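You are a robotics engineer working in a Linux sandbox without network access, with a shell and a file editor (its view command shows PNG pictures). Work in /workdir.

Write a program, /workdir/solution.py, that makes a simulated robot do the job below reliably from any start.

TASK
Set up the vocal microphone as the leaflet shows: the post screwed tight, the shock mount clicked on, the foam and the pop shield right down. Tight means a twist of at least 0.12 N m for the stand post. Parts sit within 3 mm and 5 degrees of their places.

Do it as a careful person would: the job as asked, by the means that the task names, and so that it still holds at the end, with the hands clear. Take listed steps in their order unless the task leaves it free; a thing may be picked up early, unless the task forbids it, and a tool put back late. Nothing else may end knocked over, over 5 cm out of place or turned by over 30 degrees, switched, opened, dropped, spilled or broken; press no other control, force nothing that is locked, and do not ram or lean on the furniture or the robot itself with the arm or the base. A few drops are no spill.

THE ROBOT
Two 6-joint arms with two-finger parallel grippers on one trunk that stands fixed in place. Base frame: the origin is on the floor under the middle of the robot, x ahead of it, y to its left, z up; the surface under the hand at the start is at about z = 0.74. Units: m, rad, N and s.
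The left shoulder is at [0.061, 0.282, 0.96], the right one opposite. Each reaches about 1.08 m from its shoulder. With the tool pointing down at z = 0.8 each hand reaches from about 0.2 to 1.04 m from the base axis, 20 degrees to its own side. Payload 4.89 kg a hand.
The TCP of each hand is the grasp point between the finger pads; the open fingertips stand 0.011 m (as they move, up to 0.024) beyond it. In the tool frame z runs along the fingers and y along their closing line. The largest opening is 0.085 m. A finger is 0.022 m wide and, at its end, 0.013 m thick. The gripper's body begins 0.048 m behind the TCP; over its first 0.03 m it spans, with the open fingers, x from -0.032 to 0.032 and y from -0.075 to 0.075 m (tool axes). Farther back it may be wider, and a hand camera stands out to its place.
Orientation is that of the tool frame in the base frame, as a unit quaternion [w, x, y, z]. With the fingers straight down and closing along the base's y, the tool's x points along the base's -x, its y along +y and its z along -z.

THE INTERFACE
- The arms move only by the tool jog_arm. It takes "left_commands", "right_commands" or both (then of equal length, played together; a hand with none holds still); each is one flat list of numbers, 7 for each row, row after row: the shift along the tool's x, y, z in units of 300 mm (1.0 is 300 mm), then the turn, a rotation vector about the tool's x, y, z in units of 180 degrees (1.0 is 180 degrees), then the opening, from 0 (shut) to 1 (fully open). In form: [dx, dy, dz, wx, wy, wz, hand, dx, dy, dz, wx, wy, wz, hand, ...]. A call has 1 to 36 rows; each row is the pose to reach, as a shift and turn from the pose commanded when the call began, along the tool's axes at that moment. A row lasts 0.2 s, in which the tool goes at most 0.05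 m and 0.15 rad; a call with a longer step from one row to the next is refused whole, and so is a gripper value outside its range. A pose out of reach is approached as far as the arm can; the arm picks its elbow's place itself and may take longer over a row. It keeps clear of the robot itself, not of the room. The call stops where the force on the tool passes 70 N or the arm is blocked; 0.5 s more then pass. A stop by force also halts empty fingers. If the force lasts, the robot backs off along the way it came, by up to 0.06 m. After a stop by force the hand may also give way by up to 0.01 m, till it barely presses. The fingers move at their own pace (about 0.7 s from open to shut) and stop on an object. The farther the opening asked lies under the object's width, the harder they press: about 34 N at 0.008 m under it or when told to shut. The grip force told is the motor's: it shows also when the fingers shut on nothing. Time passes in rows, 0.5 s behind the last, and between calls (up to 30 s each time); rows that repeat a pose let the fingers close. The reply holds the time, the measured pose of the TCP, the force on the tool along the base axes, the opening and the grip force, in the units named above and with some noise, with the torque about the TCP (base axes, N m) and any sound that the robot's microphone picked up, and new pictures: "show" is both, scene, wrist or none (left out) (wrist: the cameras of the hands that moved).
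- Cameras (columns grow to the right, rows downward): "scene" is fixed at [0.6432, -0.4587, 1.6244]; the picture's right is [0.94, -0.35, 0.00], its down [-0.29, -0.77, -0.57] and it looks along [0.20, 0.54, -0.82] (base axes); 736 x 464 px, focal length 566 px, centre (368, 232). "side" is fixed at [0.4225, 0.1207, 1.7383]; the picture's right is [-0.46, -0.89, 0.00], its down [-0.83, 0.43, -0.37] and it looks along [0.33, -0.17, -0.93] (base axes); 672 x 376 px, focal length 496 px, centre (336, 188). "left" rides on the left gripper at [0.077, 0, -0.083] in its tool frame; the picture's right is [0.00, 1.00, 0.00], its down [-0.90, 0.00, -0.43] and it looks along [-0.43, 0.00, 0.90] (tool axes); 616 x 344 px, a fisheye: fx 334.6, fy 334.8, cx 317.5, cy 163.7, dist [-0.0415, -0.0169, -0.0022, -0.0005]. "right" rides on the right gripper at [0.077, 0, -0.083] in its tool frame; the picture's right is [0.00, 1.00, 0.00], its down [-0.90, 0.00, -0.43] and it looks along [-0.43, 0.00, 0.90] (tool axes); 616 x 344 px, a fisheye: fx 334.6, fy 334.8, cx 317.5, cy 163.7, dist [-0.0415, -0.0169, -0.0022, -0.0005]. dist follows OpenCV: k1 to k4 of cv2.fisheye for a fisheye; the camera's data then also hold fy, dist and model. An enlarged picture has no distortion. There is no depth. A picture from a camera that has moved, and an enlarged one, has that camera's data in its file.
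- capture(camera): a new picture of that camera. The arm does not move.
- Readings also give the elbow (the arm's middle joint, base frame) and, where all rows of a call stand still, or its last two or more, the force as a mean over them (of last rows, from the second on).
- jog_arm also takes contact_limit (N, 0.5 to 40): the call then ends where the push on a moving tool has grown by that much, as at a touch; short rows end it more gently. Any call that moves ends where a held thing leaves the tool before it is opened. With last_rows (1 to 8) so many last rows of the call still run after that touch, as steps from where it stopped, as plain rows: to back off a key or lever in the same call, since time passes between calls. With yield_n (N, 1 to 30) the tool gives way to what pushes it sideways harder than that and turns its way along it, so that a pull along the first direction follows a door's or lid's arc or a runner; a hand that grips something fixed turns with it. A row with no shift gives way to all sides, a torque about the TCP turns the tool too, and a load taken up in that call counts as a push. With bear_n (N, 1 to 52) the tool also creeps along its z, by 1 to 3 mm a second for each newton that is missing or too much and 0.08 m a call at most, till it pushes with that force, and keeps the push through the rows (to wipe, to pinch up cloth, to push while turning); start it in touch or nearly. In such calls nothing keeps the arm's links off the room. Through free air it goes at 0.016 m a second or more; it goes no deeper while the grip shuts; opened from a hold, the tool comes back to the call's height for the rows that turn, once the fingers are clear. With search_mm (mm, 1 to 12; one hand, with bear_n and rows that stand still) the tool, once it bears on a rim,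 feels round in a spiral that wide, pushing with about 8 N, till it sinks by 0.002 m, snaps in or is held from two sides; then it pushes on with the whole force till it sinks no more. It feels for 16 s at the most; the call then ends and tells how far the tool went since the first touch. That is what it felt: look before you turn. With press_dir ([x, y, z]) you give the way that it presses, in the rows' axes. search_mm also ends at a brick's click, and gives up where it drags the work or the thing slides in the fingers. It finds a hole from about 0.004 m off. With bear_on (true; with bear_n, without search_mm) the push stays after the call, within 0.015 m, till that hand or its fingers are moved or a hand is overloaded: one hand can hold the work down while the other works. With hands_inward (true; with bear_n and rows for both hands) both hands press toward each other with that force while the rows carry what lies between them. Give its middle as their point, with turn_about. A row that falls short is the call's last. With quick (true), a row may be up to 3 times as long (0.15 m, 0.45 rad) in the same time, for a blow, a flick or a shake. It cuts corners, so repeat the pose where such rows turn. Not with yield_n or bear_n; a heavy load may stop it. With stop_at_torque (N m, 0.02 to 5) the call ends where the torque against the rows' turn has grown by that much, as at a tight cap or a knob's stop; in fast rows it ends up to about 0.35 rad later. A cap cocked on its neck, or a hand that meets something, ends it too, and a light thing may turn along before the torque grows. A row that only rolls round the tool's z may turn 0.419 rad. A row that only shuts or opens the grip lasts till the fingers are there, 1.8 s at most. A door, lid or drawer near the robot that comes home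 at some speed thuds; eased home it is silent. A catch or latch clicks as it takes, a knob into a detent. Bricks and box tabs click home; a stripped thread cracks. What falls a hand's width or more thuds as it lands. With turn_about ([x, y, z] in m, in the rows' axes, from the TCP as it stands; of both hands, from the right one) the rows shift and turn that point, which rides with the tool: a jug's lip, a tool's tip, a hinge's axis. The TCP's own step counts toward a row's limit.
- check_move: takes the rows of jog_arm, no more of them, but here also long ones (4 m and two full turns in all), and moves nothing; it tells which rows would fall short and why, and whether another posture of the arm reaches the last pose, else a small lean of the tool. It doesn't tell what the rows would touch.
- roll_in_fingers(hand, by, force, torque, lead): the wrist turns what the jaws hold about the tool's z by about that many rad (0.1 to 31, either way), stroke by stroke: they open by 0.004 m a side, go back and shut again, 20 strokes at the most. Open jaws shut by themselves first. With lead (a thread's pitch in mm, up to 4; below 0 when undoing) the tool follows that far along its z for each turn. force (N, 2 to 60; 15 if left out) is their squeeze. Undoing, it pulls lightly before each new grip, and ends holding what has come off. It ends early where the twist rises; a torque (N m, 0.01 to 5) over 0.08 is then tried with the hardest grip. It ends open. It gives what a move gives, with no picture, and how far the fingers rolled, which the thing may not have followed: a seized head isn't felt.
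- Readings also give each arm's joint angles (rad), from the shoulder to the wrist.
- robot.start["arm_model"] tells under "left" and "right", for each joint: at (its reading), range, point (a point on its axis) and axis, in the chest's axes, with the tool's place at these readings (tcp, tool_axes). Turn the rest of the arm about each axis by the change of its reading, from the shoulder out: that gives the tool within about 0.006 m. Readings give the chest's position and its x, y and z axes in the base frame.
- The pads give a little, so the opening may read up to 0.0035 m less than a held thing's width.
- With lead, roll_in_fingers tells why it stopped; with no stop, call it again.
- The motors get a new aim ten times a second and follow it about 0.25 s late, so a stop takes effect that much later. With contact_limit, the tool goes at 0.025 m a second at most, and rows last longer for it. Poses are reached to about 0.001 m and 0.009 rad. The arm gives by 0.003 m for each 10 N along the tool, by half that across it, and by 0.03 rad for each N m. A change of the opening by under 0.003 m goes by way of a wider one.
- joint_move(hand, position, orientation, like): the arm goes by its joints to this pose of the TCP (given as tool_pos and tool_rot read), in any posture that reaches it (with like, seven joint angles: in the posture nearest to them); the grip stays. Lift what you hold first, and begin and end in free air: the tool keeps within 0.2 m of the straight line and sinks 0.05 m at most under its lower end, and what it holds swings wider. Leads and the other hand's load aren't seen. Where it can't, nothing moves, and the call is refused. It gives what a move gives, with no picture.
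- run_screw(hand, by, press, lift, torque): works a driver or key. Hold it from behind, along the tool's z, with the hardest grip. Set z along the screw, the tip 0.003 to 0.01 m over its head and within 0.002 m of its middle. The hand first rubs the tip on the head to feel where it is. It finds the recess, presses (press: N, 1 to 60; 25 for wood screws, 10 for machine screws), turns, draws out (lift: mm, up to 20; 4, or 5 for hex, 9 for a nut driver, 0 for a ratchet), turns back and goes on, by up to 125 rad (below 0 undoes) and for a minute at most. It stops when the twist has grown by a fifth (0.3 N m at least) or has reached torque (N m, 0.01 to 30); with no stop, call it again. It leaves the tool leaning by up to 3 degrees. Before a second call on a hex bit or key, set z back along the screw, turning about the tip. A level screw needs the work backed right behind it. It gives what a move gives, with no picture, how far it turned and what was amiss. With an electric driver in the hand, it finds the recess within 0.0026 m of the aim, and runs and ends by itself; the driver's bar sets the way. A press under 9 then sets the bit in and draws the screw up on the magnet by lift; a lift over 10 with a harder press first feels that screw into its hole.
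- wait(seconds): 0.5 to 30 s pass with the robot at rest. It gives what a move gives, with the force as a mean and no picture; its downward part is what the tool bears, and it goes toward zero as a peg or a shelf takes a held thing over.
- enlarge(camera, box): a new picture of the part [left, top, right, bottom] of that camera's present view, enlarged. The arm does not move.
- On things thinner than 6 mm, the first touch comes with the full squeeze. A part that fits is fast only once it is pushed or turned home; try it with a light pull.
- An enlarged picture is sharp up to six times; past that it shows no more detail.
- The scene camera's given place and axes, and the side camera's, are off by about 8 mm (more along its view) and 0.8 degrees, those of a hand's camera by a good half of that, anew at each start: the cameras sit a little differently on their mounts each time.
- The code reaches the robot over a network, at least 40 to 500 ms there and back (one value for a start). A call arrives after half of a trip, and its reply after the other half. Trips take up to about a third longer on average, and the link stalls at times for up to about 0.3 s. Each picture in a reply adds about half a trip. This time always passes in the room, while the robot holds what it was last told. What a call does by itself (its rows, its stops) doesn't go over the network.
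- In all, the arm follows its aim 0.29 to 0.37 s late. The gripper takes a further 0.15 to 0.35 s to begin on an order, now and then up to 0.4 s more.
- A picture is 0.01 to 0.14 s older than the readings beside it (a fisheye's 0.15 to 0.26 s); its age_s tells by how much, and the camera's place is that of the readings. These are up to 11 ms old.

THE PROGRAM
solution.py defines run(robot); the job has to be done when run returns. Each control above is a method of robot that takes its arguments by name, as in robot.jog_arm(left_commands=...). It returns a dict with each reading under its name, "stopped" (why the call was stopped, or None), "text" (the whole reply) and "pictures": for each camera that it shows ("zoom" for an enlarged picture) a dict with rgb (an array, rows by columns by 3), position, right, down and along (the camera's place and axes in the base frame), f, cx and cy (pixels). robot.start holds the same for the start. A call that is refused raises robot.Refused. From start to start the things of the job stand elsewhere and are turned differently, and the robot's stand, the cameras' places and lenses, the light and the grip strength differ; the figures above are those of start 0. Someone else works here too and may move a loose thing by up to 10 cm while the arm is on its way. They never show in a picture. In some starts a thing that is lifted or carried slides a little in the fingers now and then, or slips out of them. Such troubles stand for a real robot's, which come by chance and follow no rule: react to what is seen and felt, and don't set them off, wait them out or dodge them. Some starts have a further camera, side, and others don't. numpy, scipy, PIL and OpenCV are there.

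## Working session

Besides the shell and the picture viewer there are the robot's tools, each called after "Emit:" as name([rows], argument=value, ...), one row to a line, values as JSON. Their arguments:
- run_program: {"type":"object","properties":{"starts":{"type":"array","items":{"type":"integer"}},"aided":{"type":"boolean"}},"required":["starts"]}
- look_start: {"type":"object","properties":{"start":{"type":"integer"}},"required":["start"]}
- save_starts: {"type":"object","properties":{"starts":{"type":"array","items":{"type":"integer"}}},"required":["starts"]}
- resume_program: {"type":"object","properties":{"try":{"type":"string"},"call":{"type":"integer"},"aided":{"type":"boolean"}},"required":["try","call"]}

Start 0 reads:
time_s: 0.0
left_tool_pos: [0.5735, 0.2899, 1.0929]
left_tool_rot: [0.0, 0.0, 1.0, 0.0]
left_wrist_force: [0.3, 0.3, -0.1]
left_ft_torque: [0.0, -0.01, 0.01]
left_opening: 0.0852
left_grip_force: 0.1
left_joint angles: [-0.009, 0.054, 0.0, 1.642, 1.698, 1.571, -0.009]
left_elbow: [0.0832, 0.4113, 1.3817]
right_tool_pos: [0.5316, -0.1777, 1.0343]
right_tool_rot: [0.0, 0.001, 1.0, 0.0]
right_wrist_force: [-0.4, 0.6, 0.8]
right_ft_torque: [-0.01, 0.0, 0.02]
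right_opening: 0.085
right_grip_force: 0.1
right_joint angles: [0.22, 0.084, 0.0, 1.763, 1.848, 1.571, 0.22]
right_elbow: [0.092, -0.4053, 1.3826]
chest position: [-0.0001, -0.0001, 0.96]
chest axes: [[1.0, -0.0004, 0.0], [0.0004, 1.0, 0.0], [0.0, 0.0, 1.0]]
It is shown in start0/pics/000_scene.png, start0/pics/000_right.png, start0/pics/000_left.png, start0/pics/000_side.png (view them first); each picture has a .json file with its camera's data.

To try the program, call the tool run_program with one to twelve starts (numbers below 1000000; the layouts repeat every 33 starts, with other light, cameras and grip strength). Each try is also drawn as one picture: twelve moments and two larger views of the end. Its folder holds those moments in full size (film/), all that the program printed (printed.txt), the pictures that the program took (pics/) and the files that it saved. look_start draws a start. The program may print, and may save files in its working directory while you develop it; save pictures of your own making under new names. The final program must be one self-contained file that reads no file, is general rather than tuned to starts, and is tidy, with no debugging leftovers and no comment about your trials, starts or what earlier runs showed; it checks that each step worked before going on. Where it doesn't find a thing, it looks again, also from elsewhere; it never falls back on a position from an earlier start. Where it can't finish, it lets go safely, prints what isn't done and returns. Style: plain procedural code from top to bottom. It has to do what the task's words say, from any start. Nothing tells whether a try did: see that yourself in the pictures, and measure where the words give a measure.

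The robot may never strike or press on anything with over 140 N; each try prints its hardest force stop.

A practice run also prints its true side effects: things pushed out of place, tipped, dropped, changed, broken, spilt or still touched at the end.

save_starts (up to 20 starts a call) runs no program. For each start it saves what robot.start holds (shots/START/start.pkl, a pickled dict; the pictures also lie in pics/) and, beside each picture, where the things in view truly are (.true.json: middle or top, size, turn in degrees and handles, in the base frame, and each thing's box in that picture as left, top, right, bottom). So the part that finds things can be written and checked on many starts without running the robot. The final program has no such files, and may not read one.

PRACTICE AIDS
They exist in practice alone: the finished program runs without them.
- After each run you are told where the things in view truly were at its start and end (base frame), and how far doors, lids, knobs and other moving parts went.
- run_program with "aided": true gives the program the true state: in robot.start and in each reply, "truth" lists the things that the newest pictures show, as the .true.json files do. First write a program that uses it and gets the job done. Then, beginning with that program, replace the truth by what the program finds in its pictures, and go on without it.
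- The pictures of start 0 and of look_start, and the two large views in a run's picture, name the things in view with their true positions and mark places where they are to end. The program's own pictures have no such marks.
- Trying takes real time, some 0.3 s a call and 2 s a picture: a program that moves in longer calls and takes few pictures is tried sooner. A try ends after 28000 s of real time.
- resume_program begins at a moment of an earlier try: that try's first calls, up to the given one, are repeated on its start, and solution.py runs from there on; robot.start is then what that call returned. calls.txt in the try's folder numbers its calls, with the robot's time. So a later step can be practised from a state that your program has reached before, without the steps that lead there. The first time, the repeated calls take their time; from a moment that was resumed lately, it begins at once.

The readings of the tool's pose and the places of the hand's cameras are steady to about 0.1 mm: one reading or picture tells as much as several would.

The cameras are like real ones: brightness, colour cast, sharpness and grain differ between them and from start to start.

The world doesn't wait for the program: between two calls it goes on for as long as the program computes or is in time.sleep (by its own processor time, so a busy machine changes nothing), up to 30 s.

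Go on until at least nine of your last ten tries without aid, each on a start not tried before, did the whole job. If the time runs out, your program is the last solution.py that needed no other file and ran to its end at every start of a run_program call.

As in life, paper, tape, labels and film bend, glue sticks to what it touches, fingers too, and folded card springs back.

```bash
cd /workdir; ls -laR . | head -50; cat start0/pics/*.json; nproc; free -g
```

```text
.:
total 16
drwxr-xr-x  4 agent agent 4096 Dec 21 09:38 .
drwxr-xr-x 22 root  root  4096 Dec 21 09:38 ..
drwxr-xr-x  2 agent agent 4096 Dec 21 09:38 pics
drwxr-xr-x  3 agent agent 4096 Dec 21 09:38 start0

./pics:
total 8
drwxr-xr-x 2 agent agent 4096 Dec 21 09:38 .
drwxr-xr-x 4 agent agent 4096 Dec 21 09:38 ..

./start0:
total 12
drwxr-xr-x 3 agent agent 4096 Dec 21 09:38 .
drwxr-xr-x 4 agent agent 4096 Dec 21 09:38 ..
drwxr-xr-x 2 agent agent 4096 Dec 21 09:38 pics

./start0/pics:
total 1568
drwxr-xr-x 2 agent agent   4096 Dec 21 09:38 .
drwxr-xr-x 3 agent agent   4096 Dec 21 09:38 ..
-rw-r--r-- 1 agent agent    273 Jan  1  1970 000_left.json
-rw-r--r-- 1 agent agent 313744 Jan  1  1970 000_left.png
-rw-r--r-- 1 agent agent    275 Jan  1  1970 000_right.json
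-rw-r--r-- 1 agent agent 287797 Jan  1  1970 000_right.png
-rw-r--r-- 1 agent agent    198 Jan  1  1970 000_scene.json
-rw-r--r-- 1 agent agent 563277 Jan  1  1970 000_scene.png
-rw-r--r-- 1 agent agent    196 Jan  1  1970 000_side.json
-rw-r--r-- 1 agent agent 408452 Jan  1  1970 000_side.png
{"position": [0.4985, 0.29, 1.1763], "right": [0.001, 1.0, -0.0001], "down": [0.9022, -0.0009, 0.4314], "along": [0.4314, -0.0006, -0.9022], "f": 334.6, "cx": 317.5, "cy": 163.7, "fy": 334.8, "dist": [-0.0415, -0.0169, -0.0022, -0.0005], "model": "fisheye", "age_s": 0.162}{"position": [0.453, -0.1778, 1.1177], "right": [0.0016, 1.0, 0.0006], "down": [0.9023, -0.0018, 0.4311], "along": [0.4311, -0.0001, -0.9023], "f": 334.6, "cx": 317.5, "cy": 163.7, "fy": 334.8, "dist": [-0.0415, -0.0169, -0.0022, -0.0005], "model": "fisheye", "age_s": 0.209}{"position": [0.6432, -0.4587, 1.6244], "right": [0.937, -0.3493, 0.0], "down": [-0.2867, -0.7688, -0.5716], "along": [0.1997, 0.5356, -0.8205], "f": 565.8, "cx": 368.0, "cy": 232.0, "age_s": 0.036}{"position": [0.4225, 0.1207, 1.7383], "right": [-0.4598, -0.888, 0.0], "down": [-0.8254, 0.4274, -0.369], "along": [0.3276, -0.1696, -0.9294], "f": 496.4, "cx": 336.0, "cy": 188.0, "age_s": 0.05}2
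               total        used        free      shared  buff/cache   available
Mem:               3           0           3           0           0           3
Swap:              0           0           0
```

View /workdir/start0/pics/000_scene.png

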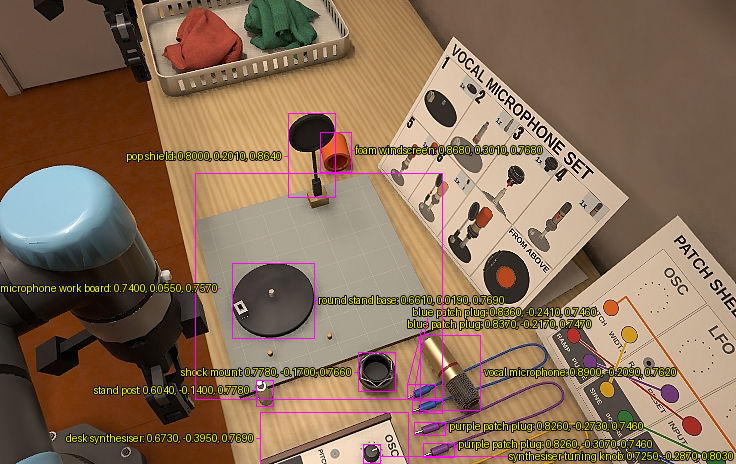

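View /workdir/start0/pics/000_right.png

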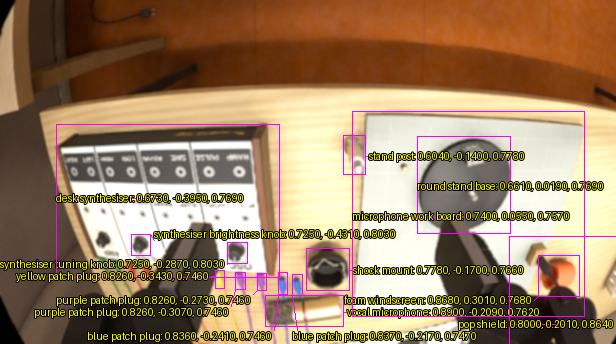

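View /workdir/start0/pics/000_left.png

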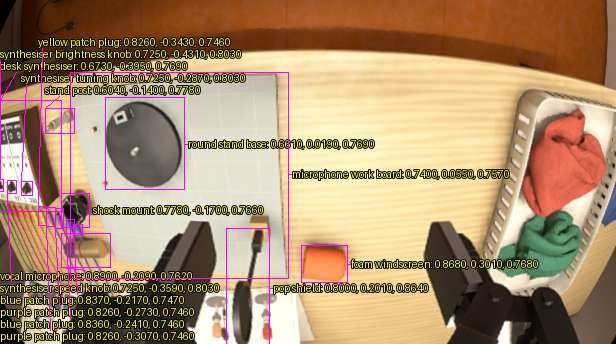

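View /workdir/start0/pics/000_side.png

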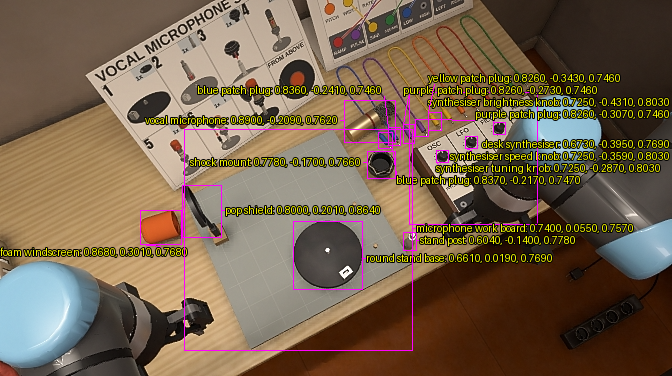

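Emit:
save_starts(starts=[0,1,2,3,4,5,6,7,8,9,10,11,12,13,14,15,16,17,18,19])

```text
shots/0: start.pkl, pics/000_scene.true.json, pics/000_right.true.json, pics/000_left.true.json, pics/000_side.true.json
shots/1: start.pkl, pics/000_scene.true.json, pics/000_right.true.json, pics/000_left.true.json, pics/000_side.true.json
shots/2: start.pkl, pics/000_scene.true.json, pics/000_right.true.json, pics/000_left.true.json, pics/000_side.true.json
shots/3: start.pkl, pics/000_scene.true.json, pics/000_right.true.json, pics/000_left.true.json, pics/000_side.true.json
shots/4: start.pkl, pics/000_scene.true.json, pics/000_right.true.json, pics/000_left.true.json, pics/000_side.true.json
shots/5: start.pkl, pics/000_scene.true.json, pics/000_right.true.json, pics/000_left.true.json, pics/000_side.true.json
shots/6: start.pkl, pics/000_scene.true.json, pics/000_right.true.json, pics/000_left.true.json, pics/000_side.true.json
shots/7: start.pkl, pics/000_scene.true.json, pics/000_right.true.json, pics/000_left.true.json, pics/000_side.true.json
shots/8: start.pkl, pics/000_scene.true.json, pics/000_right.true.json, pics/000_left.true.json, pics/000_side.true.json
shots/9: start.pkl, pics/000_scene.true.json, pics/000_right.true.json, pics/000_left.true.json, pics/000_side.true.json
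shots/10: start.pkl, pics/000_scene.true.json, pics/000_right.true.json, pics/000_left.true.json, pics/000_side.true.json
shots/11: start.pkl, pics/000_scene.true.json, pics/000_right.true.json, pics/000_left.true.json, pics/000_side.true.json
shots/12: start.pkl, pics/000_scene.true.json, pics/000_right.true.json, pics/000_left.true.json, pics/000_side.true.json
shots/13: start.pkl, pics/000_scene.true.json, pics/000_right.true.json, pics/000_left.true.json, pics/000_side.true.json
shots/14: start.pkl, pics/000_scene.true.json, pics/000_right.true.json, pics/000_left.true.json, pics/000_side.true.json
shots/15: start.pkl, pics/000_scene.true.json, pics/000_right.true.json, pics/000_left.true.json, pics/000_side.true.json
shots/16: start.pkl, pics/000_scene.true.json, pics/000_right.true.json, pics/000_left.true.json, pics/000_side.true.json
shots/17: start.pkl, pics/000_scene.true.json, pics/000_right.true.json, pics/000_left.true.json, pics/000_side.true.json
shots/18: start.pkl, pics/000_scene.true.json, pics/000_right.true.json, pics/000_left.true.json, pics/000_side.true.json
shots/19: start.pkl, pics/000_scene.true.json, pics/000_right.true.json, pics/000_left.true.json, pics/000_side.true.json
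```

```bash
cd /workdir; ls -R shots | head -40; cat shots/0/pics/*scene*.true.json; python3 -c "
import pickle
d=pickle.load(open('shots/0/start.pkl','rb'))
for k,v in d.items():
    if k=='pictures':
        for c,p in v.items(): print(c,{a:(b if a!='rgb' else b.shape) for a,b in p.items()})
    else: print(k,v)
"; python3 -V; pip list 2>/dev/null
```

```text
shots:
0
1
10
11
12
13
14
15
16
17
18
19
2
3
4
5
6
7
8
9

shots/0:
pics
start.pkl

shots/0/pics:
000_left.json
000_left.png
000_left.true.json
000_right.json
000_right.png
000_right.true.json
000_scene.json
000_scene.png
000_scene.true.json
000_side.json
000_side.png
000_side.true.json

{"time_s": 0.0, "things": [{"name": "round stand base", "centre": [0.661, 0.019, 0.769], "size": [0.14, 0.14, 0.034], "yaw": 12.0, "tilt": 0, "foot_top_z": [0.752, 0.786], "box": [232, 263, 314, 338]}, {"name": "vocal microphone", "centre": [0.89, -0.209, 0.762], "size": [0.038, 0.038, 0.125], "yaw": 3.0, "tilt": 87, "foot_top_z": [0.732, 0.792], "box": [420, 335, 480, 410]}, {"name": "foam windscreen", "centre": [0.868, 0.301, 0.768], "size": [0.056, 0.056, 0.068], "yaw": 171.0, "tilt": 90, "foot_top_z": [0.729, 0.807], "box": [320, 132, 351, 172]}, {"name": "pop shield", "centre": [0.8, 0.201, 0.864], "size": [0.013, 0.08, 0.224], "yaw": -90.0, "tilt": 1, "foot_top_z": [0.752, 0.976], "box": [288, 113, 335, 197]}, {"name": "stand post", "centre": [0.604, -0.14, 0.778], "size": [0.022, 0.022, 0.076], "yaw": -29.0, "tilt": 0, "foot_top_z": [0.74, 0.815], "box": [256, 380, 273, 406]}, {"name": "shock mount", "centre": [0.778, -0.17, 0.766], "size": [0.059, 0.058, 0.052], "yaw": -79.0, "tilt": 0, "foot_top_z": [0.74, 0.792], "box": [358, 352, 395, 391]}, {"name": "synthesiser tuning knob", "centre": [0.725, -0.287, 0.803], "handles":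 [[0.725, -0.287, 0.806]], "moves": "turns", "axis": [0.0, 0.0, -1.0], "pivot": [0.725, -0.287, 0.795], "now": -0.0, "shut_open": [-135.0, 135.0], "box": [363, 444, 380, 463]}, {"name": "synthesiser speed knob", "centre": [0.725, -0.359, 0.803], "handles": [[0.725, -0.359, 0.806]], "moves": "turns", "axis": [0.0, 0.0, -1.0], "pivot": [0.725, -0.359, 0.795], "now": -0.0, "shut_open": [-135.0, 135.0]}, {"name": "desk synthesiser", "centre": [0.673, -0.395, 0.769], "size": [0.308, 0.196, 0.058], "yaw": -90.0, "tilt": 0, "foot_top_z": [0.74, 0.798], "box": [260, 412, 408, 464]}, {"name": "synthesiser brightness knob", "centre": [0.725, -0.431, 0.803], "handles": [[0.725, -0.431, 0.806]], "moves": "turns", "axis": [0.0, 0.0, -1.0], "pivot": [0.725, -0.431, 0.795], "now": -0.0, "shut_open": [-135.0, 135.0]}, {"name": "blue patch plug", "centre": [0.837, -0.217, 0.747], "size": [0.012, 0.012, 0.05], "yaw": -85.0, "tilt": 94, "foot_top_z": [0.738, 0.756], "box": [407, 384, 435, 399]}, {"name": "purple patch plug", "centre": [0.826, -0.273, 0.746], "size": [0.012, 0.012, 0.05], "yaw": -93.0, "tilt": 90, "foot_top_z": [0.74, 0.752], "box": [414, 422, 445, 435]}, {"name": "blue patch plug", "centre": [0.836, -0.241, 0.746], "size": [0.012, 0.012, 0.05], "yaw": -91.0, "tilt": 90, "foot_top_z": [0.74, 0.752], "box": [412, 400, 442, 413]}, {"name": "microphone work board", "centre": [0.74, 0.055, 0.757], "size": [0.36, 0.35, 0.034], "yaw": -90.0, "tilt": 0, "foot_top_z": [0.74, 0.773], "box": [195, 173, 442, 399]}, {"name": "purple patch plug", "centre": [0.826, -0.307, 0.746], "size": [0.012, 0.012, 0.05], "yaw": -90.0, "tilt": 90, "foot_top_z": [0.74, 0.752], "box": [423, 443, 454, 457]}, {"name": "yellow patch plug", "centre": [0.826, -0.343, 0.746], "size": [0.012, 0.012, 0.05], "yaw":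 -90.0, "tilt": 90, "foot_top_z": [0.74, 0.752]}]}stopped None
text time_s: 0.0
left_tool_pos: [0.5735, 0.2899, 1.0929]
left_tool_rot: [0.0, 0.0, 1.0, 0.0]
left_wrist_force: [0.3, 0.3, -0.1]
left_ft_torque: [0.0, -0.01, 0.01]
left_opening: 0.0852
left_grip_force: 0.1
left_joint angles: [-0.009, 0.054, 0.0, 1.642, 1.698, 1.571, -0.009]
left_elbow: [0.0832, 0.4113, 1.3817]
right_tool_pos: [0.5316, -0.1777, 1.0343]
right_tool_rot: [0.0, 0.001, 1.0, 0.0]
right_wrist_force: [-0.4, 0.6, 0.8]
right_ft_torque: [-0.01, 0.0, 0.02]
right_opening: 0.085
right_grip_force: 0.1
right_joint angles: [0.22, 0.084, 0.0, 1.763, 1.848, 1.571, 0.22]
right_elbow: [0.092, -0.4053, 1.3826]
chest position: [-0.0001, -0.0001, 0.96]
chest axes: [[1.0, -0.0004, 0.0], [0.0004, 1.0, 0.0], [0.0, 0.0, 1.0]]
time_s 0.0
left_tool_pos [0.5735, 0.2899, 1.0929]
left_tool_rot [0.0, 0.0, 1.0, 0.0]
left_wrist_force [0.3, 0.3, -0.1]
left_ft_torque [0.0, -0.01, 0.01]
left_opening 0.0852
left_grip_force 0.1
left_joint angles [-0.009, 0.054, 0.0, 1.642, 1.698, 1.571, -0.009]
left_elbow [0.0832, 0.4113, 1.3817]
right_tool_pos [0.5316, -0.1777, 1.0343]
right_tool_rot [0.0, 0.001, 1.0, 0.0]
right_wrist_force [-0.4, 0.6, 0.8]
right_ft_torque [-0.01, 0.0, 0.02]
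right_opening 0.085
right_grip_force 0.1
right_joint angles [0.22, 0.084, 0.0, 1.763, 1.848, 1.571, 0.22]
right_elbow [0.092, -0.4053, 1.3826]
chest position [-0.0001, -0.0001, 0.96]
chest axes [[1.0, -0.0004, 0.0], [0.0004, 1.0, 0.0], [0.0, 0.0, 1.0]]
scene {'position': array([ 0.6432, -0.4587,  1.6244]), 'right': array([ 0.937 , -0.3493,  0.    ]), 'down': array([-0.2867, -0.7688, -0.5716]), 'along': array([ 0.1997,  0.5356, -0.8205]), 'f': 565.8, 'cx': 368.0, 'cy': 232.0, 'age_s': 0.036, 'rgb': (464, 736, 3)}
right {'position': array([ 0.453 , -0.1778,  1.1177]), 'right': array([1.6e-03, 1.0e+00, 6.0e-04]), 'down': array([ 0.9023, -0.0018,  0.4311]), 'along': array([ 4.311e-01, -1.000e-04, -9.023e-01]), 'f': 334.6, 'cx': 317.5, 'cy': 163.7, 'fy': 334.8, 'dist': array([-0.0415, -0.0169, -0.0022, -0.0005]), 'model': 'fisheye', 'age_s': 0.209, 'rgb': (344, 616, 3)}
left {'position': array([0.4985, 0.29  , 1.1763]), 'right': array([ 1.e-03,  1.e+00, -1.e-04]), 'down': array([ 9.022e-01, -9.000e-04,  4.314e-01]), 'along': array([ 4.314e-01, -6.000e-04, -9.022e-01]), 'f': 334.6, 'cx': 317.5, 'cy': 163.7, 'fy': 334.8, 'dist': array([-0.0415, -0.0169, -0.0022, -0.0005]), 'model': 'fisheye', 'age_s': 0.162, 'rgb': (344, 616, 3)}
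side {'position': array([0.4225, 0.1207, 1.7383]), 'right': array([-0.4598, -0.888 ,  0.    ]), 'down': array([-0.8254,  0.4274, -0.369 ]), 'along': array([ 0.3276, -0.1696, -0.9294]), 'f': 496.4, 'cx': 336.0, 'cy': 188.0, 'age_s': 0.05, 'rgb': (376, 672, 3)}
arm_model {'left': {'at': [-0.00838, 0.05498, 0.0, 1.6427, 1.69786, 1.57045, -0.00855], 'range': [[-2.96706, 2.96706], [-1.65806, 1.95477], [0.0, 0.0], [0.03491, 2.86234], [-1.15192, 4.76475], [-2.96706, 2.96706], [-3.05433, 3.05433]], 'point': [[0.06, 0.42, 0.0], [0.0611, 0.282, 0.0], [0.0611, 0.282, 0.0], [0.0834, 0.4132, 0.4244], [0.4722, 0.4164, 0.3748], [0.4733, 0.2894, 0.3748], [0.5733, 0.2902, 0.2748]], 'axis': [[0.0, 0.0, -1.0], [-0.0083, 1.0, 0.0], [0.0, 0.0, 0.0], [-0.0083, 1.0, 0.0], [0.0083, -1.0, 0.0], [1.0, 0.0083, 0.0002], [-0.0002, 0.0003, 1.0]], 'slides': [False, False, False, False, False, False, False], 'tcp': [0.5733, 0.2902, 0.1328], 'tool_axes': [[-1.0, 0.0002, -0.0002], [0.0002, 1.0, -0.0003], [0.0002, -0.0003, -1.0]]}, 'right': {'at': [0.21921, 0.08465, 0.0, 1.76313, 1.84813, 1.57045, 0.21974], 'range': [[-2.96706, 2.96706], [-1.65806, 1.95477], [0.0, 0.0], [0.03491, 2.86234], [-1.15192, 4.76475], [-2.96706, 2.96706], [-3.05433, 3.05433]], 'point': [[0.06, -0.42, 0.0], [0.03, -0.2853, 0.0], [0.03, -0.2853, 0.0], [0.0935, -0.4054, 0.4235], [0.4616, -0.3234, 0.3163], [0.434, -0.1994, 0.3163], [0.5316, -0.1777, 0.2163]], 'axis': [[0.0, 0.0, 1.0], [-0.2174, 0.9761, 0.0], [0.0, 0.0, 0.0], [-0.2174, 0.9761, 0.0], [0.2174, -0.9761, 0.0], [-0.9761, -0.2174, -0.0003], [0.0003, 0.0003, -1.0]], 'slides': [False, False, False, False, False, False, False], 'tcp': [0.5316, -0.1776, 0.0743], 'tool_axes': [[-1.0, 0.0005, -0.0003], [0.0005, 1.0, 0.0003], [0.0003, 0.0003, -1.0]]}}
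Python 3.13.15
```

Emit:
save_starts(starts=[20,21,22,23,24,25,26,27,28,29,30,31,32,33,34,35,36,37,38,39])

```text
shots/20: start.pkl, pics/000_scene.true.json, pics/000_right.true.json, pics/000_left.true.json, pics/000_side.true.json
shots/21: start.pkl, pics/000_scene.true.json, pics/000_right.true.json, pics/000_left.true.json, pics/000_side.true.json
shots/22: start.pkl, pics/000_scene.true.json, pics/000_right.true.json, pics/000_left.true.json, pics/000_side.true.json
shots/23: start.pkl, pics/000_scene.true.json, pics/000_right.true.json, pics/000_left.true.json, pics/000_side.true.json
shots/24: start.pkl, pics/000_scene.true.json, pics/000_right.true.json, pics/000_left.true.json, pics/000_side.true.json
shots/25: start.pkl, pics/000_scene.true.json, pics/000_right.true.json, pics/000_left.true.json, pics/000_side.true.json
shots/26: start.pkl, pics/000_scene.true.json, pics/000_right.true.json, pics/000_left.true.json, pics/000_side.true.json
shots/27: start.pkl, pics/000_scene.true.json, pics/000_right.true.json, pics/000_left.true.json, pics/000_side.true.json
shots/28: start.pkl, pics/000_scene.true.json, pics/000_right.true.json, pics/000_left.true.json, pics/000_side.true.json
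shots/29: start.pkl, pics/000_scene.true.json, pics/000_right.true.json, pics/000_left.true.json, pics/000_side.true.json
shots/30: start.pkl, pics/000_scene.true.json, pics/000_right.true.json, pics/000_left.true.json, pics/000_side.true.json
shots/31: start.pkl, pics/000_scene.true.json, pics/000_right.true.json, pics/000_left.true.json, pics/000_side.true.json
shots/32: start.pkl, pics/000_scene.true.json, pics/000_right.true.json, pics/000_left.true.json, pics/000_side.true.json
shots/33: start.pkl, pics/000_scene.true.json, pics/000_right.true.json, pics/000_left.true.json, pics/000_side.true.json
shots/34: start.pkl, pics/000_scene.true.json, pics/000_right.true.json, pics/000_left.true.json, pics/000_side.true.json
shots/35: start.pkl, pics/000_scene.true.json, pics/000_right.true.json, pics/000_left.true.json, pics/000_side.true.json
shots/36: start.pkl, pics/000_scene.true.json, pics/000_right.true.json, pics/000_left.true.json, pics/000_side.true.json
shots/37: start.pkl, pics/000_scene.true.json, pics/000_right.true.json, pics/000_left.true.json, pics/000_side.true.json
shots/38: start.pkl, pics/000_scene.true.json, pics/000_right.true.json, pics/000_left.true.json, pics/000_side.true.json
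shots/39: start.pkl, pics/000_scene.true.json, pics/000_right.true.json, pics/000_left.true.json, pics/000_side.true.json
```

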